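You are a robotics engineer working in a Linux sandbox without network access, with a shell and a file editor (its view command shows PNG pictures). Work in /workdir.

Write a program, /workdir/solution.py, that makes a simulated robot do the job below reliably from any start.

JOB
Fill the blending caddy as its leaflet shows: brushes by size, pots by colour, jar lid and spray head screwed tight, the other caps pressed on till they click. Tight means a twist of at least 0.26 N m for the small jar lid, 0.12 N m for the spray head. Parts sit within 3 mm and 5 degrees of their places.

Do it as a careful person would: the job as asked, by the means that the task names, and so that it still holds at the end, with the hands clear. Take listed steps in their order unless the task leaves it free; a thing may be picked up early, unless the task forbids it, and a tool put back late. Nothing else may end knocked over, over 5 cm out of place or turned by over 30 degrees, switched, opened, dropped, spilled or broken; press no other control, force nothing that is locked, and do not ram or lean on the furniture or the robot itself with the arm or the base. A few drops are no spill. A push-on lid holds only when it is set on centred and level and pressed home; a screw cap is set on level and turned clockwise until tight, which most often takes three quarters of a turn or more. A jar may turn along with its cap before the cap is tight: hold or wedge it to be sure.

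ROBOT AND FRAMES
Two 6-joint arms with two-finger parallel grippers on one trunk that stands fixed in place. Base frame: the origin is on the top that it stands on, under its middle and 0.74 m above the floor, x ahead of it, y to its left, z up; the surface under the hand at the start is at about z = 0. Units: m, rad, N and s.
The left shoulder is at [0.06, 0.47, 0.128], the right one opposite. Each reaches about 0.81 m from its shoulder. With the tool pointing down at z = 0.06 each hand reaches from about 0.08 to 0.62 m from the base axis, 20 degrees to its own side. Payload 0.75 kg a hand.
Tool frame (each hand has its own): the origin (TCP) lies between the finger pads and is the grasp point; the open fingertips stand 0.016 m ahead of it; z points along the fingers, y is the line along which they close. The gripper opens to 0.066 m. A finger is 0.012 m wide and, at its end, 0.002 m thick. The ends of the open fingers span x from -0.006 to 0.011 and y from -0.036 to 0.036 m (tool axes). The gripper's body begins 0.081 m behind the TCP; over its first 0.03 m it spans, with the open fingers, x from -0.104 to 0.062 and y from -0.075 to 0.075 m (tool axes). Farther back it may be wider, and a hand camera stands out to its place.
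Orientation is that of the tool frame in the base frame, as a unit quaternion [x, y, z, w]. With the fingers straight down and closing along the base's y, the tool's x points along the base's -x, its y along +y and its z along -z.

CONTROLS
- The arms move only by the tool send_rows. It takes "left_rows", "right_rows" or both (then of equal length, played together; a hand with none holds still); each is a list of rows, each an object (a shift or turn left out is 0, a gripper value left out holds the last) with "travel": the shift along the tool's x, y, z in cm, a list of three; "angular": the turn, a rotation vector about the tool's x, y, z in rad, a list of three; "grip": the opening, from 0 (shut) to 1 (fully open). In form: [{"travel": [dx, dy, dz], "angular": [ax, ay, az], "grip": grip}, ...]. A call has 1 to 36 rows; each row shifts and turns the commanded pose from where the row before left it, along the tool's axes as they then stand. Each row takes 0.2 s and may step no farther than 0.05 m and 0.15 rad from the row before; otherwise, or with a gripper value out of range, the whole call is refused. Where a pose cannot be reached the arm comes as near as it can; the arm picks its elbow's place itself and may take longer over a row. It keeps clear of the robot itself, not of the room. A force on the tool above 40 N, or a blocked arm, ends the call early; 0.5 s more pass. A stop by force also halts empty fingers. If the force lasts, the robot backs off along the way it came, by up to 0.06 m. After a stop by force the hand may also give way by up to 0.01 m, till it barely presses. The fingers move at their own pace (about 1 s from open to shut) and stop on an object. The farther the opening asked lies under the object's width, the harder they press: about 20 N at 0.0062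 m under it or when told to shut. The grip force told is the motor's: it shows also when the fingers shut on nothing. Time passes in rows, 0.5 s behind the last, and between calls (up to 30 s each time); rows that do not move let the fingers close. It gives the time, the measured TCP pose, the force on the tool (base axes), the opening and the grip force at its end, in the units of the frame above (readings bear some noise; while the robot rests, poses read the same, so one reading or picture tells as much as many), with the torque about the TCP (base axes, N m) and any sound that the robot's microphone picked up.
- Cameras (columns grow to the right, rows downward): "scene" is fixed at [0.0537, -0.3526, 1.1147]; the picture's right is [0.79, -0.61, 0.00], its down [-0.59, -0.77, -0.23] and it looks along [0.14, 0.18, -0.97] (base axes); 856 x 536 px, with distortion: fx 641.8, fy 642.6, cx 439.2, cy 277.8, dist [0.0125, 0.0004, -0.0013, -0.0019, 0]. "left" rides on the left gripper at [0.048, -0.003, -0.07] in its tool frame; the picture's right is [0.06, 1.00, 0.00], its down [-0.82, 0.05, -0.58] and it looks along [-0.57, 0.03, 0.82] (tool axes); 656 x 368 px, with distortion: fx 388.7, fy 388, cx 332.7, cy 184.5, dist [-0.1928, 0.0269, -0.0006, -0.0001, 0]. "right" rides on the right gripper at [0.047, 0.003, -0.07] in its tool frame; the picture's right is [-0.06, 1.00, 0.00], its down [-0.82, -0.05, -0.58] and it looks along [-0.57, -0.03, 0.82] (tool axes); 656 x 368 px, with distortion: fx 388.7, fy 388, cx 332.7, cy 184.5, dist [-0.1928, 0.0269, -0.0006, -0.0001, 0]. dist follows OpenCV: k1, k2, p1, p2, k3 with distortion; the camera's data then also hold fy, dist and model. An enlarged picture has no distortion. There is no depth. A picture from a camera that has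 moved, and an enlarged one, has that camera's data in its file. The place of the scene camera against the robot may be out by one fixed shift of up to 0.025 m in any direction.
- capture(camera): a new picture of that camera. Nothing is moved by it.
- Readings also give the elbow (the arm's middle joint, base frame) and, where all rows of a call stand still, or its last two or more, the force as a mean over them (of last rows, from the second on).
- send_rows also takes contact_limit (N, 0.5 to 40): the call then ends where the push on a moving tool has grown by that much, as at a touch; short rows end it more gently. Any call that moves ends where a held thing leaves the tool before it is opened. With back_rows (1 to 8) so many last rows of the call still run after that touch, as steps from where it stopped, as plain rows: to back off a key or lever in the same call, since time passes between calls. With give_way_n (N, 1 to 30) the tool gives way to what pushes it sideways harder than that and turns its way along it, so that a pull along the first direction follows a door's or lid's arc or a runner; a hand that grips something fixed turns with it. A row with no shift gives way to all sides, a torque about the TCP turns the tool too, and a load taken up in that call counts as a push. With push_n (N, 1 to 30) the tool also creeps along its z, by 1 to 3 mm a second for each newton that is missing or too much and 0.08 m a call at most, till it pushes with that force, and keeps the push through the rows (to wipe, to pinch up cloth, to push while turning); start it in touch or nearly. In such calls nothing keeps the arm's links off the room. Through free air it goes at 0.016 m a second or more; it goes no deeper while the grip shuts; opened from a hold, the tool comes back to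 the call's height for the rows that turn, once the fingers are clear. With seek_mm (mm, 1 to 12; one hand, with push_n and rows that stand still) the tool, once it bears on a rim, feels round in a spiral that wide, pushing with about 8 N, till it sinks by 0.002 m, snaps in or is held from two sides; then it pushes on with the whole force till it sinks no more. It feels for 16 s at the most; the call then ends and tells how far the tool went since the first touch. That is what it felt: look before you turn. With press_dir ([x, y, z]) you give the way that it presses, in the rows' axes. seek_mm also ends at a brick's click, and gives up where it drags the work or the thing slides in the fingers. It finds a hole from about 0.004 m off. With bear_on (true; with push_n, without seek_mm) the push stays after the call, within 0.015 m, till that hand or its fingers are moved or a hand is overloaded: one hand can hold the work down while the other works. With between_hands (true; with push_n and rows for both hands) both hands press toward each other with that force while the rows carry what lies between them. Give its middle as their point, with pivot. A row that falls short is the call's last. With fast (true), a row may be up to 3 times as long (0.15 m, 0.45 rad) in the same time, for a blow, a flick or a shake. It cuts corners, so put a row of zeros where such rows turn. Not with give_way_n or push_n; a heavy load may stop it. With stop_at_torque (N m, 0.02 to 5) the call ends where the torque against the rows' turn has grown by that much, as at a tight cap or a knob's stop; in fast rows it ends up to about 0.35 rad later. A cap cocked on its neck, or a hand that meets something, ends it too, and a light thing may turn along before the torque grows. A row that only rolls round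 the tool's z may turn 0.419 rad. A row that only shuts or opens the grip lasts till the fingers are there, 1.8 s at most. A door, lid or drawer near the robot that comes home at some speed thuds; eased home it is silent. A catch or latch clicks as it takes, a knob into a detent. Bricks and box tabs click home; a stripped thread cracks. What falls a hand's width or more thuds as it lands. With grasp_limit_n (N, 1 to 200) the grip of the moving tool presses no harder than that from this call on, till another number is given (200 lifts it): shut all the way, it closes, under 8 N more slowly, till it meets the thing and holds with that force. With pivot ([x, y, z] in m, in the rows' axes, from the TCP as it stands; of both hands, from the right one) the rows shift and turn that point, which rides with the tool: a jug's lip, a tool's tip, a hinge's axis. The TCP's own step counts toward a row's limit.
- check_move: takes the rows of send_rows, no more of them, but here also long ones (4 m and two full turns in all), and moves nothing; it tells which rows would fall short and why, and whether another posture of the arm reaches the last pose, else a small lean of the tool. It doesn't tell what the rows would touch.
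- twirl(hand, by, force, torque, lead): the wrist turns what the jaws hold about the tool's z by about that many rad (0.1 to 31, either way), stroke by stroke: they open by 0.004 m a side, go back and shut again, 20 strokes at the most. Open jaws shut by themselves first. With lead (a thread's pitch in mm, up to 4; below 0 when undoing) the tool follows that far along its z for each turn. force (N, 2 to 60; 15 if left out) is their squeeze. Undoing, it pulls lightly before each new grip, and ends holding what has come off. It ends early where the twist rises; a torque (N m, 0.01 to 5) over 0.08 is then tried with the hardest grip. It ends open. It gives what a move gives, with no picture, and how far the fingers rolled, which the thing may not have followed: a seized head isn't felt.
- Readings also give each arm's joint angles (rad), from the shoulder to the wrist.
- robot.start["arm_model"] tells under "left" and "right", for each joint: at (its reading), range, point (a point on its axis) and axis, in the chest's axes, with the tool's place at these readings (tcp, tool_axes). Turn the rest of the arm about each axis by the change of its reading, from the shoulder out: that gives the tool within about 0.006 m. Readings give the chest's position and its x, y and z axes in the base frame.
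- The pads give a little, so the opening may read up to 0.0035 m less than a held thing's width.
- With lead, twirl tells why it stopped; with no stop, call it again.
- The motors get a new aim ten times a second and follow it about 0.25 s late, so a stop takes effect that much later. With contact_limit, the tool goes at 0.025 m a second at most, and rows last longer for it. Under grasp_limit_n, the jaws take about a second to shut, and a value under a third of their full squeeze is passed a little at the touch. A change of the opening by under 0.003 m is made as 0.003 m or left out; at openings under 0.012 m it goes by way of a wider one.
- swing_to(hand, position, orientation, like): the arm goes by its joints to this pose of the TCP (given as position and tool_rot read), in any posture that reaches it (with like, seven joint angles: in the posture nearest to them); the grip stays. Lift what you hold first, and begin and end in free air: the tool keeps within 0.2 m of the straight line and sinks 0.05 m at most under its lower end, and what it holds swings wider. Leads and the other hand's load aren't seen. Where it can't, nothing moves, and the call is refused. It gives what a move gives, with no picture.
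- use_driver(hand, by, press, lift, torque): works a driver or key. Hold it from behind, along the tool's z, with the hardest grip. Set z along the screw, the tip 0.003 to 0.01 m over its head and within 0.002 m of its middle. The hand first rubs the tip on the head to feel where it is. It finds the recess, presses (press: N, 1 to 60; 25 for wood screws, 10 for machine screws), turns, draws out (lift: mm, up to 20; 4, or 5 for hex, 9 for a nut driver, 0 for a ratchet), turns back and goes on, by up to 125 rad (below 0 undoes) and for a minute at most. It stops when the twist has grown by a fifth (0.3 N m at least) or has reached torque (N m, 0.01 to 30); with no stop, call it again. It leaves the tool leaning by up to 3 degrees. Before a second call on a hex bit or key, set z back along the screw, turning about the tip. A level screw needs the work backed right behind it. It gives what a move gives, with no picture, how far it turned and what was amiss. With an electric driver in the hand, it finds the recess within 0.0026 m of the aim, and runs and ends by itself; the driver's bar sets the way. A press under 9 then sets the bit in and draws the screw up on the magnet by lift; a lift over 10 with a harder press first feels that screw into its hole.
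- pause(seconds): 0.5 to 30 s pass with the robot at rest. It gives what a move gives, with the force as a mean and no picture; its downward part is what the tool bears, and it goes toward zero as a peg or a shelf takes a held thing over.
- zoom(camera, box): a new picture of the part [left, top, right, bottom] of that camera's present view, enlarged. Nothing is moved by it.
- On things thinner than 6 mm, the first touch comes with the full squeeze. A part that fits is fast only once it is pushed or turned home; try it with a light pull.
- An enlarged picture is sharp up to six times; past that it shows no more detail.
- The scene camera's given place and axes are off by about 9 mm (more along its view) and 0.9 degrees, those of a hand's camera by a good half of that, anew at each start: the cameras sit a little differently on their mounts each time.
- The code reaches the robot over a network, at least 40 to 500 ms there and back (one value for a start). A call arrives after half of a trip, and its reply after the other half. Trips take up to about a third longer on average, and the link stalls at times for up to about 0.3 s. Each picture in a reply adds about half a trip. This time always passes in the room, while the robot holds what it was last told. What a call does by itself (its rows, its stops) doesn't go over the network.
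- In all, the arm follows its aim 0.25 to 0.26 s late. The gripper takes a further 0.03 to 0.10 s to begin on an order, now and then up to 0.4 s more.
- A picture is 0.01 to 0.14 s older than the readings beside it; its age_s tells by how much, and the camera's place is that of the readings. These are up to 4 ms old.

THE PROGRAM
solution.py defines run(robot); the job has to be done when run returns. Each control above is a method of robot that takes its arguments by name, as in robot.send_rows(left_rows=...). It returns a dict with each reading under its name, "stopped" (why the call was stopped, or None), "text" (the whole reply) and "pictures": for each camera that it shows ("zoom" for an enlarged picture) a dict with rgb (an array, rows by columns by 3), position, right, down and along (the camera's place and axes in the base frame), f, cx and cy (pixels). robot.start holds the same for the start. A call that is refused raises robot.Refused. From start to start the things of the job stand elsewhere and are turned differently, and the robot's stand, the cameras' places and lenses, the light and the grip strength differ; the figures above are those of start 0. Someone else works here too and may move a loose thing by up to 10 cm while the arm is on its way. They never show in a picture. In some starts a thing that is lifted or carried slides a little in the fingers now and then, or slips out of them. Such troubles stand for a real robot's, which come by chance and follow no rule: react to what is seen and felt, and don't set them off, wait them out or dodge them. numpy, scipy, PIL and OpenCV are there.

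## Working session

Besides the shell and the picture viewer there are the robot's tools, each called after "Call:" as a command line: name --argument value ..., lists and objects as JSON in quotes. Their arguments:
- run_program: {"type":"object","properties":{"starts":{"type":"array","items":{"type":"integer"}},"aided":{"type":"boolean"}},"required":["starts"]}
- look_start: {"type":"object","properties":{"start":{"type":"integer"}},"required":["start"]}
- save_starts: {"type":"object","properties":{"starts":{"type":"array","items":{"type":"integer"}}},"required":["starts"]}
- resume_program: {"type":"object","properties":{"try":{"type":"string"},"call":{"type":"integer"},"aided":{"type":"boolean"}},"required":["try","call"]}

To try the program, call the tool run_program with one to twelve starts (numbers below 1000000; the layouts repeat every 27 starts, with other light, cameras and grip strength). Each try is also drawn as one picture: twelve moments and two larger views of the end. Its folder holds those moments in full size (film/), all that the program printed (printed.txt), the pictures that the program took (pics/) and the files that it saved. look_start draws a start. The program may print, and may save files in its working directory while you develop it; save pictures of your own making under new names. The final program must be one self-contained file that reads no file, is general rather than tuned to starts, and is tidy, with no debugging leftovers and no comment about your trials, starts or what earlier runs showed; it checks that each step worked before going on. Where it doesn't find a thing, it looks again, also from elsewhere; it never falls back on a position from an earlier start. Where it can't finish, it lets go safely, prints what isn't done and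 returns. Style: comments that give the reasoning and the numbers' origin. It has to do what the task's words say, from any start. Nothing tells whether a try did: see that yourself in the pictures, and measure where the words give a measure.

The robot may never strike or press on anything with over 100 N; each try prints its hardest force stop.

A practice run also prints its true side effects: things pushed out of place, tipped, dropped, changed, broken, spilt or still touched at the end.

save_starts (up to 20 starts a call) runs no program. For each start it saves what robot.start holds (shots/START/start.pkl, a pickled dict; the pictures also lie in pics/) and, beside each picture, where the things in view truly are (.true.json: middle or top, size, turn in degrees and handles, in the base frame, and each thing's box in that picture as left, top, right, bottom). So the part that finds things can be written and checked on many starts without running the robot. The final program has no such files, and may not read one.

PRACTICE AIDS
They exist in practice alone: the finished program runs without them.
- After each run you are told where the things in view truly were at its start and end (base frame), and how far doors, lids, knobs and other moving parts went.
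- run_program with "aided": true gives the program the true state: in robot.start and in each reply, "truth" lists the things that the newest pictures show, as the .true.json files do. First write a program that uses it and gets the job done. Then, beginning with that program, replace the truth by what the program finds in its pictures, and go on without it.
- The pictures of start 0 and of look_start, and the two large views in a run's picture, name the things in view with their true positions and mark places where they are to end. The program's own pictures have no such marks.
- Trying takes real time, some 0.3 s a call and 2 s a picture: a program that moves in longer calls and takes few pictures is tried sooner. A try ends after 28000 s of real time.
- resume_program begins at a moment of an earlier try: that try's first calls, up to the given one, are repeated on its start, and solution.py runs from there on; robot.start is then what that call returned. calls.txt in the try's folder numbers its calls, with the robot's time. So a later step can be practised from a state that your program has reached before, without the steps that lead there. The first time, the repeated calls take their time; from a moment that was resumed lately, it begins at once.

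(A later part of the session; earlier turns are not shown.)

```bash
cd /workdir; cat src/40_shapes.py
```

```text
# ------------------------------------------------------------------------------------------------
# The caddy and its parts. Sizes were measured in close pictures and are given in millimetres.
# ------------------------------------------------------------------------------------------------

def ring_edge(centre, radius, sense=0, spacing=4 * MM):
    around = circle(max(14, int(2 * np.pi * radius / spacing)))
    return np.asarray(centre) + radius * around, np.cross(Z, around), sense


def straight_edge(start, end, spacing=4 * MM):
    start, end = np.asarray(start, float), np.asarray(end, float)
    count = max(2, int(length(end - start) / spacing))
    return start + (np.arange(count)[:, None] + 0.5) / count * (end - start), unit(end - start), 0


def frame_edges(half_x, half_y, z, spacing):
    corners = np.array([[-1, -1, 1], [1, -1, 1], [1, 1, 1], [-1, 1, 1]]) * [half_x, half_y, z]
    return [straight_edge(a, b, spacing) for a, b in zip(corners, np.roll(corners, 1, 0))]


def end_patch(radius, z, facing=1):
    """Points on a round end, with the way they face. Patches are where a part's colours are read."""
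    points = np.vstack([z * Z + scale * radius * circle(6) for scale in (0.3, 0.7)])
    return points, facing * Z + 0 * points


class Solid:
    """A box, or a cylinder along its z, by the pose of its middle and its half sizes."""

    def __init__(self, pose, half, cylinder=False):
        self.pose, self.half, self.cylinder = pose, np.array(half, float), cylinder
        base = circle(12) if cylinder else grid([-1, 1], [-1, 1], [0])
        self.corners = moved(pose, np.vstack([base + Z, base - Z]) * self.half)
        self.low, self.high = self.corners.min(0), self.corners.max(0)

    def distance(self, points):
        local = abs((points - self.pose[:3, 3]) @ self.pose[:3, :3])
        if self.cylinder:
            local = np.stack([length(local[..., :2]), local[..., 2]], -1)
        beyond = local - self.half[-local.shape[-1]:]
        return length(np.maximum(beyond, 0)) + np.minimum(beyond.max(-1), 0)

    def at(self, pose):
        return Solid(pose @ self.pose, self.half, self.cylinder)

    def balls(self):
        """Balls (x, y, z, radius) at most 16 mm apart that stand for it when it is carried."""
        xs, ys, zs = (np.linspace(-half, half, int(half / 0.008) + 2) for half in self.half)
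        points = np.vstack([circle(10) * self.half + z * Z for z in zs]) if self.cylinder else grid(xs, ys, zs)
        return np.c_[moved(self.pose, points), np.full(len(points), 0.5 * MM)]


def box(pose, low, high):
    low, high = np.array(low, float), np.array(high, float)
    return Solid(pose @ shift((low + high) / 2), (high - low) / 2)


def rod(start, end, radius):
    start, end = np.array(start, float), np.array(end, float)
    return Solid(shift((start + end) / 2) @ swing(Z, end - start + 1e-9), [radius, radius, length(end - start) / 2], True)


PAD = np.array([2.5, 0, 11]) * MM    # where the fingers bear on a part, in the tool frame


def holds(heights, leans, rolls=(0,)):
    """Tool poses that pinch a part on its z axis at a height, leaning away from that axis (deg).

    With a negative lean the camera is on the upper side of the hand.
    """
    height, lean, roll = grid(heights, leans, rolls).T
    return turn(2, roll * DEG) @ shift(height[:, None] * MM * Z) @ turn(1, np.pi - lean * DEG) @ shift(-PAD)


def rim_holds(leans):
    """The same for flat parts: the lowest corner of the fingertips stays 2.5 mm above their foot."""
    return np.vstack([holds([2.5 + 5 * np.cos(lean * DEG) + 6.5 * abs(np.sin(lean * DEG))], [lean]) for lean in leans])


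def yaws(step, full=360):
    return turn(2, np.arange(0, full, step) * DEG)


class Turned:
    """A round part along its z.

    outline lists radius and height from the bottom up, and for a flattened part its half thickness
    along y. rings are the circles that show on it, or in it through a mouth of some radius. grips
    lists its kinds of holds: tool poses, and its width there. Its colour shows between the heights tinted, or else on its top.
    """

    spins = np.arange(24) * 15 * DEG    # turns about its z that change nothing
    rests = np.eye(4)[None]             # the poses in which it can be left on the table
    attitudes = rests                   # and those in which it is looked for
    doubles = rests                     # moves after which its edges look much the same
    slack = 0.3 * MM                    # how much its radius may seem to be off

    def __init__(self, outline, rings, grips, spacing=2, mouth=0, tinted=None):
        self.outline = np.array([(*row, row[0])[:3] for row in outline]) * MM
        self.rings, self.spacing = np.array(rings) * MM, spacing * MM
        self.holds, self.mouth = [(poses, width * MM) for poses, width in grips], mouth * MM
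        self.radius, self.bottom, self.top = self.outline[:, 0].max(), self.outline[0, 1], self.outline[-1, 1]
        self.reach = np.hypot(self.radius, (self.top - self.bottom) / 2)    # from its middle
        self.patches = [self.wall_patch(*tinted) if tinted else end_patch(self.radius, self.top)]
        self.bulk = [Solid(shift((a[1] + b[1]) / 2 * Z), [radius, thickness, (b[1] - a[1]) / 2], thickness == radius)
                     for a, b in zip(self.outline, self.outline[1:]) if b[1] > a[1]
                     for radius, _, thickness in [np.maximum(a, b)]]

    def section(self, z):
        """Half width and half thickness at a height."""
        return np.stack([np.interp(z, self.outline[:, 1], self.outline[:, axis]) for axis in (0, 2)], -1)

    def wall_patch(self, low, high):
        heights = np.linspace(low, high, 6).repeat(12) * MM
        facing = np.tile(circle(12), (6, 1))
        return np.c_[(self.section(heights) - 0.4 * MM) * facing[:, :2], heights], facing

    def hides(self, points, eye):
        """Whether the body lies between points and the eye."""
        rays = points[:, None] + np.geomspace(MM, 0.08, 24)[:, None] * unit(eye - points)[:, None]
        inside = length(rays[..., :2] / (self.section(rays[..., 2]) - 0.15 * MM)) < 1
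        hidden = np.any(inside & (rays[..., 2] > self.bottom) & (rays[..., 2] < self.top), 1)
        if self.mouth and eye[2] > self.top:
            exits = points + (eye - points) * (self.top - points[:, 2:]) / (eye[2] - points[:, 2:])
            inner = length(points[:, :2]) < self.section(points[:, 2])[:, 0] - 0.7 * MM
            hidden &= ~(inner & (length(exits[:, :2]) < self.mouth))
        return hidden

    def pieces(self, eye):
        pieces = []
        for radius, z in self.rings:
            points, along, sense = ring_edge(z * Z, radius, 0, self.spacing)
            flatten = [1, self.section(z)[1] / self.section(z)[0], 1]
            pieces.append((points * flatten, unit(along * flatten), sense))
        for (r0, z0, t0), (r1, z1, t1) in zip(self.outline, self.outline[1:]):
            # A cone's outline runs where its surface is edge-on to the eye.
            seen = eye[:2] * [1, (r0 + r1) / (t0 + t1)]
            cosine = (r0 + (r1 - r0) / (z1 - z0 + 1e-9) * (eye[2] - z0)) / (length(seen) + 1e-9)
            if z1 - z0 > 2 * MM and abs(cosine) < 0.97:
                for angle in heading(seen) + np.array([-1, 1]) * np.arccos(cosine):
                    out = np.array([np.cos(angle), np.sin(angle), 1])
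                    pieces.append(straight_edge(out * [r0, t0, z0], out * [r1, t1, z1], self.spacing))
        return pieces

    def edges(self, eye):
        edges = Edges(self.pieces(eye))
        return edges.only(~self.hides(edges.points, eye))


class Brush(Turned):
    """From the tip of the handle up to the bristles, with its flat along x."""

    spins = np.array([0, np.pi])
    rests = Turned.rests[:0]    # flat on the table it is too low for the fingers

    def __init__(self, handle, neck, head, long):
        outline = [(2, 0), (3, 3), (handle, 57), (handle, 110), (neck, 152, min(neck, 0.85 * handle)),
                   (0.96 * head, 173, 3.5), (0.96 * head, 188, 3), (head, long, 1.5)]
        # Held on the round part of the handle, between the two rails of its rack.
        grips = holds([112], [-75, -65, -55, 55, 65, 75], np.arange(0, 180, 10))
        super().__init__(outline, [(2, 0), (3, 3), (neck, 152), (0.96 * head, 188), (head, long)], [(grips, 2 * handle)], 3,
                         tinted=(40, 140))
        self.patches.append(self.wall_patch(190, long - 2))
        self.doubles = np.vstack([shift(np.arange(-45, 46, 3)[:, None] * MM * Z) @ about(self.top / 2 * Z, turn(1, flip))
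                                  for flip in (0, np.pi)])
        # On the rack its middle is 19.5 mm up, and the bristles are 1.5 degrees down.
        self.attitudes = yaws(2) @ shift(19.5 * MM * Z) @ turn(1, 91.5 * DEG) @ turn(2, 90 * DEG) @ shift(-self.top / 2 * Z)


class Capped(Turned):
    """A vessel with its screw cap on at a height, held by the cap."""

    def __init__(self, vessel, cap, height):
        lower = [row for row in vessel.outline / MM if row[1] < height]
        upper = [row + height * Y for row in cap.outline / MM if row[1] >= 0]
        upper = upper[np.argmax([row[0] for row in upper]):]
        rings = [ring for ring in vessel.rings / MM if ring[1] < height]
        rings += [ring + [0, height] for ring in cap.rings / MM if ring[1] >= 0]
        super().__init__(lower + [[lower[-1][0], height]] + upper, rings,
                         [(shift(height * MM * Z) @ poses, width / MM) for poses, width in cap.holds[:1]])
        self.height, self.foot = height * MM, 2 * vessel.radius
        self.patches = [(points + self.height * Z, facing) for points, facing in cap.patches] + vessel.patches


class Squeezed:
    """A thin-walled part as it looks between the fingers: narrower along its y by a factor."""

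    def __init__(self, shape, factor):
        self.shape, self.scale = shape, np.array([1, factor, 1])
        self.bottom, self.top, self.slack = shape.bottom, shape.top, shape.slack

    def edges(self, eye):
        edges = self.shape.edges(eye / self.scale)
        edges.points, edges.along = edges.points * self.scale, unit(edges.along * self.scale)
        return edges


class Caddy:
    """The caddy's frame lies under its middle: x along the rows, y from the pots to the brushes."""

    TOP, FLOOR, slack = 25.6 * MM, 12 * MM, 0
    HALF = np.array([145, 97, 12.8]) * MM
    # x, y and radius of each part's hole, as the leaflet assigns them
    HOLES = {name: np.array(hole) * MM for name, hole in {
        'white pot': (-99, -65, 20), 'teal pot': (-33, -65, 20),
        'blue pot': (33, -65, 20), 'purple pot': (99, -65, 20),
        'bottle': (-90, 3, 19), 'jar': (0, 3, 25), 'cup': (90, 3, 25),
        'white brush': (-95, 75, 5.7), 'green brush': (-57, 75, 5.7), 'blue brush': (-15, 75, 5.7),
        'red brush': (34, 75, 5.7), 'black brush': (90, 75, 5.7)}.items()}
    POSTS = np.array([[-128, 75, 0], [128, 75, 0]]) * MM
    SHOULDER, PIN_TOP = 74 * MM, 89.5 * MM

    def __init__(self):
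        # A dark hole looks 0.33 mm smaller in radius than it is.
        pieces = [ring_edge([x, y, self.TOP], radius - 0.33 * MM, 1, 3 * MM) for x, y, radius in self.HOLES.values()]
        self.outline = Edges(pieces + frame_edges(*self.HALF[:2], self.TOP, 10 * MM))
        self.bulk = [Solid(shift(self.HALF * Z), self.HALF)] + [
            rod(post + low * Z, post + high * Z, radius) for post in self.POSTS
            for low, high, radius in ((self.TOP, self.SHOULDER, 8 * MM), (self.SHOULDER, self.PIN_TOP, 4 * MM))]

    def edges(self, eye):
        return self.outline


class Bridge:
    """Its frame lies under its middle, and on the caddy it is turned like the caddy's."""

    HALF = np.array([142, 17, 5]) * MM
    HOLES = np.array([(-128, 4.8), (-95, 6.2), (-57, 7.2), (-15, 8.2), (34, 9.2), (90, 10.2), (128, 4.8)]) * MM
    spins, bottom, top, radius, reach, slack = np.zeros(1), 0, 10 * MM, 143 * MM, 143 * MM, 0
    rests, attitudes, doubles = yaws(90), yaws(1.5), Turned.doubles
    patches = [(grid([-0.11, -0.035, 0.01, 0.06], [-0.01, 0.01], [top]), np.tile(Z, (8, 1)))]

    def __init__(self):
        self.outline = Edges([ring_edge([x, 0, self.top], radius, 0, 2 * MM) for x, radius in self.HOLES]
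                             + frame_edges(self.HALF[0], 16.8 * MM, self.top, 4 * MM))
        self.bulk = [Solid(shift(self.HALF * Z), self.HALF)]
        grips = rim_holds([0, -15, 15, -30, 30])
        grips = np.vstack([shift(x * MM * X) @ grips for x in (0, -20, 20, -40, 40, -55, 55)])
        self.holds = [(np.vstack([grips, turn(2, np.pi) @ grips]), 34 * MM)]

    def edges(self, eye):
        return self.outline


class Block:
    """The wooden stand that the spray head comes in. It stays where it is."""

    HALF = np.array([24.1, 24.1, 27.5]) * MM
    bottom, top, reach, slack = 0, 55 * MM, 40 * MM, 0
    attitudes, doubles = yaws(6, 90), Turned.doubles
    patches = [(grid([-0.018, 0.018], [-0.018, 0.018], [top]), np.tile(Z, (4, 1)))]

    def __init__(self):
        self.bulk = [Solid(shift(self.HALF * Z), self.HALF)]

    def edges(self, eye):
        pieces = frame_edges(*self.HALF[:2], self.top, 3 * MM) + [ring_edge(self.top * Z, 4.8 * MM, 1)]
        for side in turn(2, np.arange(4) * 90 * DEG):
            left, right = moved(side, self.HALF * [[1, -1, 0], [1, 1, 0]])
            if eye @ side[:3, 0] > self.HALF[0]:
                pieces += [straight_edge(a, b, 3 * MM) for a, b in
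                           ((left, right), (left, left + self.top * Z), (right, right + self.top * Z))]
        return Edges(pieces)


class Leaflet:
    """An A3 sheet on a wedge-shaped stand. Its frame lies at the middle of its lower edge, z up the sheet."""

    WIDTH, HEIGHT, LEAN, slack = 0.42, 0.3, 30 * DEG, 0

    def __init__(self):
        corners = np.array([[0, 1, 1], [0, 1, 0], [0, -1, 0], [0, -1, 1]]) * [0, self.WIDTH / 2, self.HEIGHT]
        self.outline = Edges([straight_edge(a, b, 8 * MM) for a, b in zip(corners, corners[1:])])
        self.bulk = [box(np.eye(4), [-3 * MM, -self.WIDTH / 2, -0.01], [0.17, self.WIDTH / 2, self.HEIGHT])]

    def edges(self, eye):
        return self.outline


UPRIGHT = [0, -10, 10, -20, 20, -30, 30, -40, 40]
ANY_WAY = UPRIGHT + [-50, 50, -60, 60, -70, 70, -80, 80]
ACROSS = [-90, 90, -100, 100, -110, 110, -120, 120, -130, 130]
CADDY, BRIDGE, BLOCK, LEAFLET = Caddy(), Bridge(), Block(), Leaflet()
POT = Turned([(19, 0), (19, 43.8)], [(19, 0), (19, 11.6), (19, 32.4), (19, 43.8), (17.65, 43.8)],
             [(holds([31], UPRIGHT), 38)], tinted=(16, 28))
POT.patches.append(end_patch(17 * MM, POT.top))
POT_LID = Turned([(21.45, 0), (21.45, 11.3)], [(21.45, 0), (21.4, 11.3)], [(rim_holds(UPRIGHT[:7]), 43), (rim_holds(ANY_WAY[7:11]), 43)])
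JAR_LID = Turned([(23.6, 0), (23.6, 12.8)], [(23.6, 0), (23.6, 12.8)], [(rim_holds(UPRIGHT[:7]), 47.2), (rim_holds(ANY_WAY[7:11]), 47.2)])
CUP = Turned([(23.5, 0), (28, 66)], [(23.5, 0), (22.2, 3), (28, 66), (26.5, 66)], [(holds([52], UPRIGHT), 54.5)],
             mouth=26.2, tinted=(20, 60))
JAR = Turned([(24, 0), (24, 43), (21, 49.5), (21, 62)], [(24, 0), (22.4, 2), (24, 18.3), (24, 40.3), (21, 62), (19.6, 62)],
             [(holds([35], UPRIGHT), 48)], mouth=19.3, tinted=(5, 42))
BOTTLE = Turned([(18, 0), (18, 48.3), (10.1, 58), (10.1, 73.7)], [(18, 0), (16.9, 2), (18, 48.3), (10.1, 73.7), (8.9, 73.7)],
                [(holds([39], UPRIGHT), 36)], mouth=8.6, tinted=(10, 45))
# The spray head's frame lies at the lower rim of its collar, with the dip tube below it.
SPRAY_HEAD = Turned([(1.85, -48), (1.85, 0), (13.7, 0), (13.7, 19.7), (8.6, 19.7), (8.6, 31), (7.5, 31), (7.5, 47.8)],
                    [(1.85, -48), (13.7, 0), (13.7, 19.7), (8.6, 31), (7, 47.8)],
                    [(holds([11], ANY_WAY), 27.4), (holds([11], ACROSS), 27.4), (holds([41], ANY_WAY[9:] + ACROSS[:4]), 15),
                     (holds([-36], ANY_WAY[-2:] + ACROSS), 3.7)], 1.5, tinted=(2, 45))
OVERCAP = Turned([(10.8, 0), (10.7, 32)], [(10.8, 0), (10.7, 32)],
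                 [(holds([19], ANY_WAY), 21.5), (holds([16], ACROSS), 21.5)], 1.5, tinted=(4, 28))
CAPPED = {JAR_LID: Capped(JAR, JAR_LID, 53.4), SPRAY_HEAD: Capped(BOTTLE, SPRAY_HEAD, 57)}
# The spray head lies on the edges of its collar and its top, which tilts it by 13 degrees.
COMPASS = turn(2, np.arange(8) * 135 * DEG)
SPRAY_HEAD.rests = COMPASS @ shift(17.8 * MM * Z) @ turn(1, 103 * DEG)
SPRAY_HEAD.attitudes = yaws(6) @ SPRAY_HEAD.rests[0]
OVERCAP.rests = np.vstack([OVERCAP.rests, COMPASS @ shift([-16 * MM, 0, 11 * MM]) @ turn(1, 90 * DEG)])
OVERCAP.patches += [end_patch(9 * MM, 0, -1), end_patch(9 * MM, OVERCAP.top)]
OVERCAP.doubles = about(OVERCAP.top / 2 * Z, turn(0, [0, np.pi]))
OVERCAP.attitudes = np.vstack([OVERCAP.attitudes, yaws(8, 180) @ OVERCAP.rests[1]])
# Radius of the handle, half widths at the ferrule and at the bristles, and length.
BRUSHES = {'black': Brush(8.7, 13.1, 25.8, 225), 'red': Brush(7.8, 10, 20, 219.5), 'blue': Brush(6.8, 6.6, 12.8, 213.5),
           'green': Brush(5.9, 4.9, 9.7, 211.5), 'white': Brush(5.1, 4.3, 6.4, 209)}


# The colours of each part's patches, as the logarithms of red, green and blue over those of the
# bare table. They are medians of many pictures, and vary by about 0.1 in brightness, 0.03 in hue.
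BRISTLES = (-0.36, -0.68, -1.15)
COLOURS = {
    'block': [(0.04, -0.07, -0.22)], 'bridge': [(-0.71, -0.92, -1.03)], 'cup': [(-0.1, -0.2, -0.8)],
    'black brush': [(-1.48, -1.45, -1.32), BRISTLES], 'red brush': [(-0.35, -1.31, -1.23), BRISTLES],
    'blue brush': [(-1.43, -1.27, -0.51), BRISTLES], 'green brush': [(-1.23, -0.8, -0.92), BRISTLES],
    'white brush': [(-0.07, -0.06, 0.03), BRISTLES], 'jar': [(-0.14, -0.13, -0.08)], 'bottle': [(-0.62, -0.42, -0.08)],
    'jar lid': [(-1.25, -1.19, -0.99)], 'spray head': [(0.03, 0.04, 0.12)],
    'overcap': [(0.05, -0.38, -1.02), (-0.9, -1.6, -2.6), (-0.4, -0.85, -1.3)],
    'purple pot': [(-1.05, -1.35, -0.65), (-0.62, -1.01, -0.06)], 'blue pot': [(-1.5, -1.2, -0.38), (-1.12, -0.66, 0.21)],
    'teal pot': [(-1.2, -0.5, -0.4), (-0.73, 0.07, 0.18)], 'white pot': [(-0.3, -0.32, -0.29), (0.21, 0.25, 0.32)],
    'purple lid': [(-0.61, -0.89, -0.08)], 'blue lid': [(-0.79, -0.5, 0.25)],
    'teal lid': [(-0.75, -0.01, 0.13)], 'white lid': [(0.21, 0.23, 0.31)]}


class Part:
    """A part and its seat in the caddy's frame. gates are the heights over the seat at which it
    has to pass into a hole or over a rim. Once in, it comes to rest no higher than rest."""

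    def __init__(self, name, shape, place=(0, 0), height=0, gates=(), rest=3.5, vessel=None, tight=0, snaps=False):
        self.name, self.shape, self.colours = name, shape, np.array(COLOURS[name])
        self.seat = shift([place[0], place[1], height])
        self.gates, self.rest = np.array(gates) * MM, rest * MM
        self.vessel = vessel    # the name of what it still has to be screwed on
        self.tight = tight      # the twist that it still has to be given (N m)
        self.snaps = snaps      # whether it still has to click
        self.pose = None        # where it was last, unless it is in a hand
        self.lost = True        # whether it has to be looked for
        self.seated = False

    def solids(self):
        return [] if self.pose is None else [solid.at(self.pose) for solid in self.shape.bulk]

    def join(self, vessel):
        """Once its thread has taken, a cap and its vessel are one part."""
        self.name, self.shape, self.vessel = 'closed ' + vessel.name, CAPPED[self.shape], None
        self.colours = np.vstack([self.colours, vessel.colours])
        self.seat, self.gates, self.rest = vessel.seat, vessel.gates, vessel.rest


def leaflet_parts():
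    """All parts, in the order of the leaflet's steps."""
    holes, floor = CADDY.HOLES, CADDY.FLOOR
    colours = ['purple', 'blue', 'teal', 'white']
    parts = [Part('bridge', BRIDGE, CADDY.POSTS.mean(0), CADDY.SHOULDER, [15.5])]
    parts += [Part(colour + ' brush', shape, holes[colour + ' brush'], floor, [72, 13.6], 7)
              for colour, shape in BRUSHES.items()]
    parts += [Part(name, shape, holes[name], floor, [13.6]) for name, shape in (('cup', CUP), ('jar', JAR), ('bottle', BOTTLE))]
    parts += [Part('jar lid', JAR_LID, holes['jar'], 65.4 * MM, [8.6], 5.5, 'jar', 0.26),
              Part('spray head', SPRAY_HEAD, holes['bottle'], 69 * MM, [65, 17], 6.5, 'bottle', 0.12),
              Part('overcap', OVERCAP, holes['bottle'], 90.6 * MM, [26, 11], 5.5, snaps=True)]
    parts += [Part(colour + ' pot', POT, holes[colour + ' pot'], floor, [13.6]) for colour in colours]
    parts += [Part(colour + ' lid', POT_LID, holes[colour + ' pot'], 47.3 * MM, [8.7], 5.5, snaps=True) for colour in colours]
    return {part.name: part for part in parts}
```

```bash
cd /workdir; cat src/50_space.py src/60_find.py src/65_relief.py
```

```text
# ------------------------------------------------------------------------------------------------
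# Keeping clear of things
# ------------------------------------------------------------------------------------------------

def box_balls(low, high, pad):
    """Balls (x, y, z, radius) that stand for a box: large ones inside, small ones along its edges."""
    low, high = np.array(low), np.array(high)
    radius = (high - low).min() / 2
    inner = grid(*(np.linspace(a + radius, b - radius, int((b - a) / radius / 1.7 + 0.1)) for a, b in zip(low, high)))
    outer = grid(*(np.linspace(a, b, int((b - a) / 0.02) + 2) for a, b in zip(low, high)))
    outer = outer[np.sum((outer == low) | (outer == high), 1) >= 2]
    return np.vstack([np.c_[inner, np.full(len(inner), radius + pad)], np.c_[outer, np.full(len(outer), pad)]])


# The gripper in its tool frame, measured in pictures: slide rail, camera, motor, second camera.
GRIPPER_BODY = np.vstack([
    box_balls([-0.025, -0.075, -0.1], [0.042, 0.075, -0.073], 3 * MM),
    box_balls([0.03, -0.011, -0.092], [0.063, 0.011, -0.068], 3 * MM),
    box_balls([-0.03, -0.03, -0.135], [0.03, 0.03, -0.1], 3 * MM),
    box_balls([-0.11, -0.024, -0.14], [-0.025, 0.024, -0.093], 4 * MM)])
WRIST_BALLS = np.array([[0, 0, z, 0.042] for z in (-0.15, -0.175, -0.2)])
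FOREARM_BALLS = np.array([[0, 0, z, 0.042] for z in np.linspace(0, 0.27, 10)])
UPPER_ARM_BALLS = np.array([[0, 0, z, 0.05] for z in np.linspace(0.18, 0.3, 4)] + [[0.06, 0, 0.3, 0.055]])
FAR = 0.03    # more room than this is no better


def finger_balls(opening):
    balls = []
    for z in (0.016, 0.009, 0.001, -0.008, -0.018, -0.029, -0.041, -0.053, -0.065):
        low, high, inner, outer = finger_section(z, opening)
        pad = 0.3 * MM + 0.03 * (0.016 - z)
        balls += [[x, side * y, z, pad] for side in (-1, 1) for y in (inner, outer)
                  for x in np.linspace(low, high, 2 if z > -0.005 else 4)]
    return np.array(balls)


def arm_solids(arm):
    """An arm as an obstacle for the other one."""
    frames = arm.base @ link_frames(arm.angles)
    shoulder, elbow, wrist, tool = frames[1, :3, 3], frames[2, :3, 3], frames[4, :3, 3], frames[6]
    reach = arm.opening / 2
    return [rod(shoulder, elbow, 0.07), rod(elbow, wrist, 0.045), rod(wrist, spot(tool, -0.1 * Z), 0.045),
            box(tool, [-0.025, -0.075, -0.1], [0.063, 0.075, -0.068]),
            box(tool, [-0.11, -0.024, -0.14], [0, 0.024, -0.093])] + [
        box(tool, [low, -reach - width, z - 0.021], [high, reach + width, z])
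        for z in (0.016, -0.005, -0.026, -0.047)
        for low, high, _, width in [finger_section(z - 0.021, 0)]] + arm.cargo()


class Space:
    """The room that an arm has, with its fingers at some opening and perhaps a part in them.

    cargo are balls in the tool frame. upright is the direction in the tool frame that has to keep
    pointing up, for things that could spill.
    """

    def __init__(self, arm, solids, opening, cargo=np.zeros((0, 4)), upright=None):
        self.arm, self.solids, self.upright = arm, solids, upright
        self.hand = np.vstack([GRIPPER_BODY, cargo, finger_balls(opening), WRIST_BALLS])
        self.bulky = len(GRIPPER_BODY) + len(cargo)
        self.radii = np.r_[self.hand[:, 3], FOREARM_BALLS[:, 3], UPPER_ARM_BALLS[:, 3]]

    def room(self, angles, floor=True):
        """The least distance to any obstacle for each set of angles; negative if it collides or is NaN.

        Without floor, the table only counts where it is hit: low grasps have to come close to it.
        """
        flat = np.reshape(angles, (-1, 6))
        room = np.full(len(flat), -1.0)
        usable = np.flatnonzero(self.arm.in_range(flat))
        for first in range(0, len(usable), 500):
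            room[usable[first:first + 500]] = self.measure(flat[usable[first:first + 500]], floor)
        return room.reshape(np.shape(angles)[:-1])

    def measure(self, angles, floor):
        frames = self.arm.base @ link_frames(angles)
        balls = np.concatenate([moved(frames[:, 6], self.hand[:, :3]), moved(frames[:, 3], FOREARM_BALLS[:, :3]),
                                moved(frames[:, 1], UPPER_ARM_BALLS[:, :3])], 1)
        gaps = balls[..., 2] - self.radii
        if not floor:
            gaps = np.where(gaps > 0, FAR, gaps)
        # The hand and its cargo against the arm's own forearm, a rod 0.03 m in radius.
        own = moved(inverse(frames[:, 3]) @ frames[:, 6], self.hand[:self.bulky, :3])
        own[..., 2] -= np.clip(own[..., 2], 0, FOREARM - 0.03)
        own = (length(own) - 0.03 - self.radii[:self.bulky]).min(1)
        low, high = (balls - self.radii[:, None]).min(1) - FAR, (balls + self.radii[:, None]).max(1) + FAR
        for solid in self.solids:
            near = np.flatnonzero(np.all((high > solid.low) & (low < solid.high), 1))
            if len(near):
                reach = self.radii[:, None] + FAR
                which, ball = np.nonzero(np.all((balls[near] + reach > solid.low) & (balls[near] - reach < solid.high), 2))
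                which = near[which]
                gaps[which, ball] = np.minimum(gaps[which, ball], solid.distance(balls[which, ball]) - self.radii[ball])
        return np.minimum(gaps.min(1), np.where(own > 0, FAR, own))

    def levelled(self, path):
        """The nearest postures with the cargo upright."""
        if self.upright is None:
            return path
        tools = self.arm.tool_at(path)
        return self.arm.angles_for(about(tools[..., :3, 3], swing(tools[..., :3, :3] @ self.upright, Z)) @ tools)

    def route(self, start, goal, margin=0.012):
        """Legs of a way through free air. Near its two ends it needs no more room than they have."""
        if not self.arm.in_range(goal):
            raise Trouble(f'the {self.arm.name} arm cannot reach there')
        # A joint may have come to rest a little beyond the range that is planned in.
        start = np.clip(start, JOINT_LOW + self.arm.offsets + 1.01 * JOINT_RESERVE, JOINT_HIGH + self.arm.offsets - 1.01 * JOINT_RESERVE)
        ends = np.array([start, goal])
        end_places, end_room = self.arm.tool_at(ends)[:, :3, 3], self.room(ends)

        def leg(a, b):
            path = np.linspace(a, b, int(span(a, b) / 0.008) + 2)
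            path[1:-1] = self.levelled(path[1:-1]) if len(path) > 2 else path[1:-1]
            if not abs(np.diff(path, axis=0)).max() < 0.25:
                return None
            away = length(self.arm.tool_at(path)[:, None, :3, 3] - end_places)
            needed = np.minimum(margin, (end_room - 1.5 * MM + 0.1 * away).min(1))
            clear = np.all(self.room(path[::5]) >= needed[::5]) and np.all(self.room(path) >= needed)
            return path if clear else None

        def straightened(stops):
            legs, at = [], 0
            while at < len(stops) - 1:
                for to in range(len(stops) - 1, at, -1):
                    path = leg(stops[at], stops[to])
                    if path is not None:
                        break
                else:
                    return None
                legs.append(path)
                at = to
            return legs

        # Straight, or over the top: both ends raised to one height.
        for height in np.arange(end_places[:, 2].min(), 0.46, 0.04):
            lift = shift(np.maximum(height - end_places[:, 2:], 0) * Z)
            raised = self.arm.angles_for(lift @ self.arm.tool_at(ends))
            legs = straightened([start, *raised[self.room(raised) > margin], goal])
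            if legs:
                return legs
        # Else two trees of random stops grow toward each other.
        rng = np.random.default_rng(0)
        trees = [[[start]], [[goal]]]
        for attempt in range(1500):
            mine, other = trees[attempt % 2], trees[1 - attempt % 2]
            stop = start + (goal - start) * rng.uniform(-0.1, 1.1, 6) + rng.normal(size=6) * rng.uniform(0.1, 0.9)
            branch = min(mine, key=lambda stops: span(stops[-1], stop))
            stop = self.levelled(branch[-1] + (stop - branch[-1]) * min(1, 0.3 / span(branch[-1], stop)))
            if self.room(stop) < 0 or leg(branch[-1], stop) is None:
                continue
            mine.append(branch + [stop])
            meet = min(other, key=lambda stops: span(stops[-1], stop))
            if leg(stop, meet[-1]) is not None:
                stops = mine[-1] + meet[::-1]
                legs = straightened(stops[::-1] if attempt % 2 else stops)
                if legs:
                    return legs
        raise Trouble(f'no free way for the {self.arm.name} arm')


# ------------------------------------------------------------------------------------------------
# Finding things in the survey pictures
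# ------------------------------------------------------------------------------------------------

TABLE = (-0.1, -0.8), (0.7, 0.38)    # the part of the table that the hands can reach


def table_colour(views):
    """The commonest of the brighter colours in some pictures: that of the bare table."""
    colours = np.vstack([view.rgb[::4, ::4][view.fingers[::4, ::4] == 0] for view in views]) + 1.0
    colours = colours[colours.sum(1) > np.median(colours.sum(1))]
    logs = np.log(colours)
    centre = np.median(logs, 0)
    for _ in range(6):
        off = logs - centre
        centre = logs[(abs(off.mean(1)) < 0.25) & (off.std(1) < 0.04)].mean(0)
    return np.exp(centre)


def edge_directions(image, seen, blur=0.8):
    """The direction across edges as cosine and sine of twice its angle, scaled to 1 for any clear edge."""
    logs = cv2.GaussianBlur(np.log(image + 20), (0, 0), blur)
    gx, gy = (cv2.Sobel(logs, cv2.CV_32F, dx, 1 - dx) / 8 for dx in (0, 1))
    seen = cv2.erode(seen.astype(np.float32), np.ones((7, 7), np.uint8))
    xx, yy, xy = (gx * gx).mean(2), (gy * gy).mean(2), (gx * gy).mean(2)
    # A soft shadow changes as fast all round; an edge stands out from what is beside it.
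    power = xx + yy + 1e-9
    scale = 2 * seen * np.maximum(1 - cv2.GaussianBlur(power, (0, 0), 2.5) / power, 0) / (power + 0.012 ** 2)
    return (xx - yy) * scale, 2 * xy * scale, seen


def ring_scores(directions, radius, width):
    """At each cell, the share of a circle round it that lies on an edge, and the share in sight."""
    offsets = np.arange(-int(radius + 2 * width + 1), int(radius + 2 * width + 1) + 1)
    x, y = np.meshgrid(offsets, offsets, indexing='ij')
    ring = np.exp(-0.5 * ((np.hypot(x, y) - radius) / width) ** 2)
    ring, angle = ring / ring.sum(), 2 * np.arctan2(y, x)
    cosine, sine, seen = (cv2.filter2D(layer, -1, ring * factor, borderType=cv2.BORDER_CONSTANT)
                          for layer, factor in zip(directions, (np.cos(angle), np.sin(angle), 1)))
    return cosine + sine, seen


def search_caddy(view):
    """The pose on the table at which the caddy's twelve holes match a picture best, and the match."""
    plan = Plan(*TABLE, 2 * MM)
    directions = edge_directions(*plan.redraw(view, CADDY.TOP))
    holes = np.array(list(CADDY.HOLES.values()))
    rings = {radius: np.pad(ring_scores(directions, radius / plan.step, 1.2)[0], 80) for radius in set(holes[:, 2])}
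    best = 0, np.eye(4)
    for yaw in np.arange(0, 360, 2) * DEG:
        cells = np.rint(moved(turn(2, yaw), holes) / plan.step).astype(int) + 80
        score = sum(rings[radius][i:i + plan.shape[0], j:j + plan.shape[1]]
                    for (i, j, _), radius in zip(cells, holes[:, 2]))
        cell = np.unravel_index(score.argmax(), plan.shape)
        if score[cell] > best[0]:
            best = score[cell], shift([*plan.cells[cell], 0]) @ turn(2, yaw)
    return best


def sight_caddy(view, pose, slack):
    """The caddy's pose as one picture shows it, if the camera's aim is off by up to slack (rad)."""
    steps = np.arange(-slack, slack + 1e-6, 0.012)
    tries = view.pose @ twist(grid(steps, steps, [-slack / 3, 0, slack / 3], [0], [0], [0])) @ inverse(view.pose) @ pose
    pose = tries[score_poses(view, CADDY.outline, tries, 3).argmax()]
    fit = Fit([view], CADDY, pose, np.r_[[0.1] * 3, [0.03] * 3], (10, 7, 5, 3, 2, 1.5))
    return fit if fit.count > 90 and fit.share > 0.6 else None


class Sighting:
    """The caddy's pose in the frame of a camera, with weights that say how sure each direction is."""

    def __init__(self, view, fit):
        self.arm, self.readings = view.arm, view.readings
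        self.mount = inverse(view.arm.stated_tool(view.readings)) @ view.stated
        self.caddy = inverse(view.pose) @ fit.pose
        carry = untwist(self.caddy @ twist(np.eye(6) * 1e-6) @ inverse(self.caddy)).T / 1e-6
        # The arm repeats a posture to about 0.5 mrad and 0.15 mm.
        covariance = carry @ fit.covariance @ carry.T + np.diag(np.r_[[5e-4] * 3, [1.5e-4] * 3] ** 2)
        self.weights = np.linalg.cholesky(np.linalg.inv(covariance)).T


def adjust(arms, sightings, caddy):
    """Calibrate the arms so that all sightings show the caddy at one place, flat on the table."""
    count = len(Arm.SPREAD)
    stacks = [[np.array([getattr(one, name) for one in sightings if one.arm is arm])
               for name in ('readings', 'mount', 'caddy', 'weights')] for arm in arms]

    def misses(values):
        pose = caddy @ twist(np.r_[0, 0, values[:3], 0])
        found = []
        for arm, errors, (readings, mounts, seen, weights) in zip(arms, values[3:].reshape(-1, count), stacks):
            arm.calibrate(errors)
            found.append(errors / Arm.SPREAD)
            if len(readings):
                cameras = arm.tool_at(arm.true_angles(readings)) @ mounts @ arm.mount_error
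                found.append((weights @ untwist(inverse(cameras) @ pose @ inverse(seen))[..., None]).ravel())
        return np.concatenate(found)

    values = np.concatenate([np.zeros(3)] + [arm.errors for arm in arms])
    for loss in ('linear', 'soft_l1'):
        values = least_squares(misses, values, x_scale=0.01, loss=loss, f_scale=2, max_nfev=15).x
    misses(values)    # which leaves the arms with the values found
    return caddy @ twist(np.r_[0, 0, values[:3], 0])


class Relief:
    """What some pictures agree on, level by level over a piece of the table.

    Redrawn on the level that it lies on, an edge falls at the same place in all pictures, and on
    any other level it is smeared out. So a shape is where its edges meet edges on their own levels.
    """

    STEP, LEVEL, MARGIN = 2.5 * MM, 6 * MM, 60    # the margin, in cells, holds half the longest part
    DIRECTIONS = 8
    ONE = 4000    # pictures are kept as whole numbers, to save memory

    def __init__(self, views, low, high):
        self.views, self.plan = views, Plan(low, high, self.STEP)
        self.levels, self.sheets = {}, []
        for view in views:
            # Out to 50 degrees from plumb, in cells fine enough for the dip tube.
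            reach = 1.2 * view.eye[2]
            fine = Plan(view.eye[:2] - reach, view.eye[:2] + reach, self.STEP / 2)
            image, seen = fine.redraw(view, 0)
            cosine, sine, seen = edge_directions(image, seen, 0.6)
            weight = np.maximum(1 - (length(fine.cells - view.eye[:2]) / reach) ** 2, 0) * 0.3 / view.eye[2]
            sheet = cv2.GaussianBlur((np.dstack([cosine, sine, seen]) * weight[..., None]).astype(np.float32), (0, 0), 1)
            j, i, columns, rows = cv2.boundingRect(np.uint8(sheet[..., 2] > 0))
            if rows:
                self.sheets.append((view.eye, fine.cells[i, j].copy(), np.int16(sheet[i:i + rows, j:j + columns] * self.ONE)))

    def fused(self, height):
        """The edge directions that the pictures agree on at a height."""
        total = np.zeros(self.plan.shape + (3,), np.float32)
        for eye, low, sheet in self.sheets:
            # From one level to another, a picture only grows or shrinks about the camera's foot.
            scale = eye[2] / (eye[2] - height)
            corner = (eye[:2] + scale * (self.plan.low - eye[:2]) - low) / (self.STEP / 2)
            warp = np.c_[np.eye(2) * scale * 2, corner[::-1]]
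            total += cv2.warpAffine(sheet, warp, self.plan.shape[::-1], flags=cv2.INTER_LINEAR | cv2.WARP_INVERSE_MAP)
        return total[..., :2] / (total[..., 2:] + 0.3 * self.ONE)

    def level(self, index):
        """For each direction, how much of an edge runs that way in each cell, in hundredths."""
        if index not in self.levels:
            angles = 2 * np.pi * np.arange(self.DIRECTIONS) / self.DIRECTIONS
            ways = -np.stack([np.cos(angles), np.sin(angles)]).astype(np.float32)
            layers = np.moveaxis(np.int16(np.rint(self.fused(index * self.LEVEL) @ ways * 100)), 2, 0)
            self.levels[index] = np.pad(layers, [(0, 0), (self.MARGIN,) * 2, (self.MARGIN,) * 2])
        return self.levels[index]

    def votes(self, shape, attitude, window):
        """For each cell of a window (first column and row, and how many), how well the edges of a
        shape match if it is there."""
        edges = shape.edges(spot(inverse(attitude), Z))
        points, along = moved(attitude, edges.points), edges.along @ attitude[:3, :3].T
        level = np.flatnonzero(abs(along[:, 2]) < 0.6)
        level = level[np.linspace(0, len(level) - 1, min(len(level), 70)).astype(int)]
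        cells = np.rint(points[level] / [self.STEP, self.STEP, self.LEVEL]).astype(int)
        cells[:, :2] += np.array(window[1::-1]) + self.MARGIN
        ways = np.rint(heading(along[level]) / np.pi * self.DIRECTIONS).astype(int) % self.DIRECTIONS
        total = np.zeros(window[:1:-1], np.int16)
        for (i, j, index), way in zip(cells, ways):
            total += self.level(index)[way, i:i + total.shape[0], j:j + total.shape[1]]
        return total / np.float32(100 * len(level))

    def guesses(self, shape, attitudes, allowed, count):
        """The best matching poses of a shape in the allowed cells, with their votes."""
        if not allowed.any():
            return []
        j, i, columns, rows = window = cv2.boundingRect(np.uint8(allowed))
        best, which = np.zeros((rows, columns), np.float32), np.zeros((rows, columns), int)
        for index, attitude in enumerate(attitudes):
            votes = self.votes(shape, attitude, window)
            which[votes > best] = index
            best = np.maximum(best, votes)
        best *= allowed[i:i + rows, j:j + columns] & (best == cv2.dilate(best, np.ones((9, 9), np.uint8)))
        return [(best[a, b], shift([*self.plan.cells[i + a, j + b], 0]) @ attitudes[which[a, b]])
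                for a, b in zip(*np.unravel_index(np.argsort(-best, None)[:count], best.shape)) if best[a, b] > 0]

    def beside(self, solids, height, margin=3 * MM):
        """The cells that lie outside some solids at a height."""
        cells = np.dstack([self.plan.cells, np.full(self.plan.shape, height)])
        return np.all([solid.distance(cells) > margin for solid in solids], 0)

    def wall(self, beyond):
        """The y of the wall's foot: the clearest long edge beyond some y, or that y if there is none."""
        ahead = self.level(0)[0, self.MARGIN:-self.MARGIN, self.MARGIN:-self.MARGIN].mean(0)
        ys = self.plan.cells[0, :, 1]
        return ys[np.argmax(ahead * (ys < beyond))] if np.any(ahead[ys < beyond] > 14) else beyond

    def clutter(self, known):
        """Points on the outlines of low things other than the known ones. Stains are shorter than 20 mm."""
        edges = np.max([length(self.fused(index * self.LEVEL)) for index in range(3)], 0) > 0.3
        edges &= self.beside(known, 5 * MM, 12 * MM)
        _, labels, boxes, _ = cv2.connectedComponentsWithStats(np.uint8(edges))
        return self.plan.cells[edges & (boxes[:, 2:4].max(1) * self.STEP > 0.019)[labels]]


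def corners_of(shape, pose):
    return moved(pose, np.vstack([solid.corners for solid in shape.bulk]))


def best_views(views, shape, pose, count):
    """The pictures that show the most of a shape, and from nearest."""
    corners = corners_of(shape, pose)
    shown = np.array([np.mean(view.shows(view.pixels(corners)[0])) for view in views])
    worth = shown ** 2 / length(np.array([view.eye for view in views]) - corners.mean(0))
    return [views[index] for index in np.argsort(-worth)[:count] if shown[index] > 0.4]


def resting_freedom(shape, pose):
    """The frame and the spread for fitting a thing that rests on something."""
    tilt = 0.002 if pose[2, 2] > 0.99 else 0.02
    return shift(spot(pose, (shape.bottom + shape.top) / 2 * Z)), [tilt, tilt, 1.5 * MM / shape.reach, 3 * MM, 3 * MM, 1.2 * MM]


def patch_colours(views, patch, poses):
    """For each pose, the colours that pictures show on a patch, and how well they show it."""
    points, facing = moved(poses, patch[0]), patch[1] @ np.swapaxes(poses[..., :3, :3], -1, -2)
    colours, shown = [], []
    for view in views:
        pixels = view.pixels(points)[0]
        colours.append(np.log(sample(view.rgb, pixels) / view.arm.white + 0.03))
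        shown.append(view.shows(pixels) * np.clip(np.sum(unit(view.eye - points) * facing, -1) / 0.3 - 0.4, 0, 1))
    return np.concatenate(colours, -2), np.concatenate(shown, -1)


def likeness(views, part, poses):
    """From 1 down to 0, how well the colours suit a part at each pose. Hue varies far less than brightness."""
    total = 1
    for patch, colour in zip(part.shape.patches, part.colours):
        colours, shown = patch_colours(views, patch, poses)
        off = colours - colour
        suits = 1 / (1 + (off.mean(-1) / 0.6) ** 2 + (off.std(-1) / (0.06 + 0.25 * colour.std())) ** 2)
        total = total * (np.sum(suits * shown, -1) + 1) / (np.sum(shown, -1) + 2)
    return total


def merit_of(fit, views, part):
    """The share of a part's edges that are there, times the likeness of its colours. It is 0.3 to
    0.9 for the part itself, and as a rule under 0.25 for anything but another of the parts."""
    return fit.share * likeness(views, part, fit.pose) ** (1 / len(part.colours))


def matches(views, part, guesses, blockers):
    """Fit a part where votes and colours speak most for it. It gives the poses with their merit."""
    shape, tried, found = part.shape, [], []
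    for votes, pose in guesses:
        near = best_views(views, shape, pose, 12)
        if near:
            suits = likeness(near, part, pose @ shape.doubles)
            tried.append((votes * suits.max(), pose @ shape.doubles[suits.argmax()], near))
    for _, pose, near in sorted(tried, key=lambda one: -one[0])[:3]:
        frame, spread = resting_freedom(shape, pose)
        fit = Fit(near[:4], shape, pose, spread, (7, 4, 3, 2), blockers=blockers, frame=frame)
        found.append((merit_of(fit, near, part), part, fit.pose))
    return found


def overlap(solids, others):
    """Whether the middle of one of some solids lies in one of the others, or the other way round."""
    return any(a.distance(b.pose[:3, 3]) < 0 or b.distance(a.pose[:3, 3]) < 0 for a in solids for b in others)


def find_leaflet(views, low, high):
    """The pose of a leaflet that faces the robot, with its middle between two y. None if not seen."""
    foot = grid([0.53], np.linspace(low - 0.2, high + 0.2, 15), [0])
    views = sorted(views, key=lambda view: -view.shows(view.pixels(foot)[0]).sum())[:8]
    poses = shift(grid(np.arange(0.44, 0.6, 4 * MM), np.arange(low, high, 4 * MM), [4 * MM])) @ turn(1, LEAFLET.LEAN)
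    pose = poses[sum(score_poses(view, LEAFLET.outline, poses, 3) for view in views).argmax()]
    fit = Fit(views, LEAFLET, pose, [0.004, 0.01, 0.01, 4 * MM, 4 * MM, 2 * MM], (7, 4, 3, 2))
    return fit.pose if fit.share > 0.45 and fit.count > 25 else None
```

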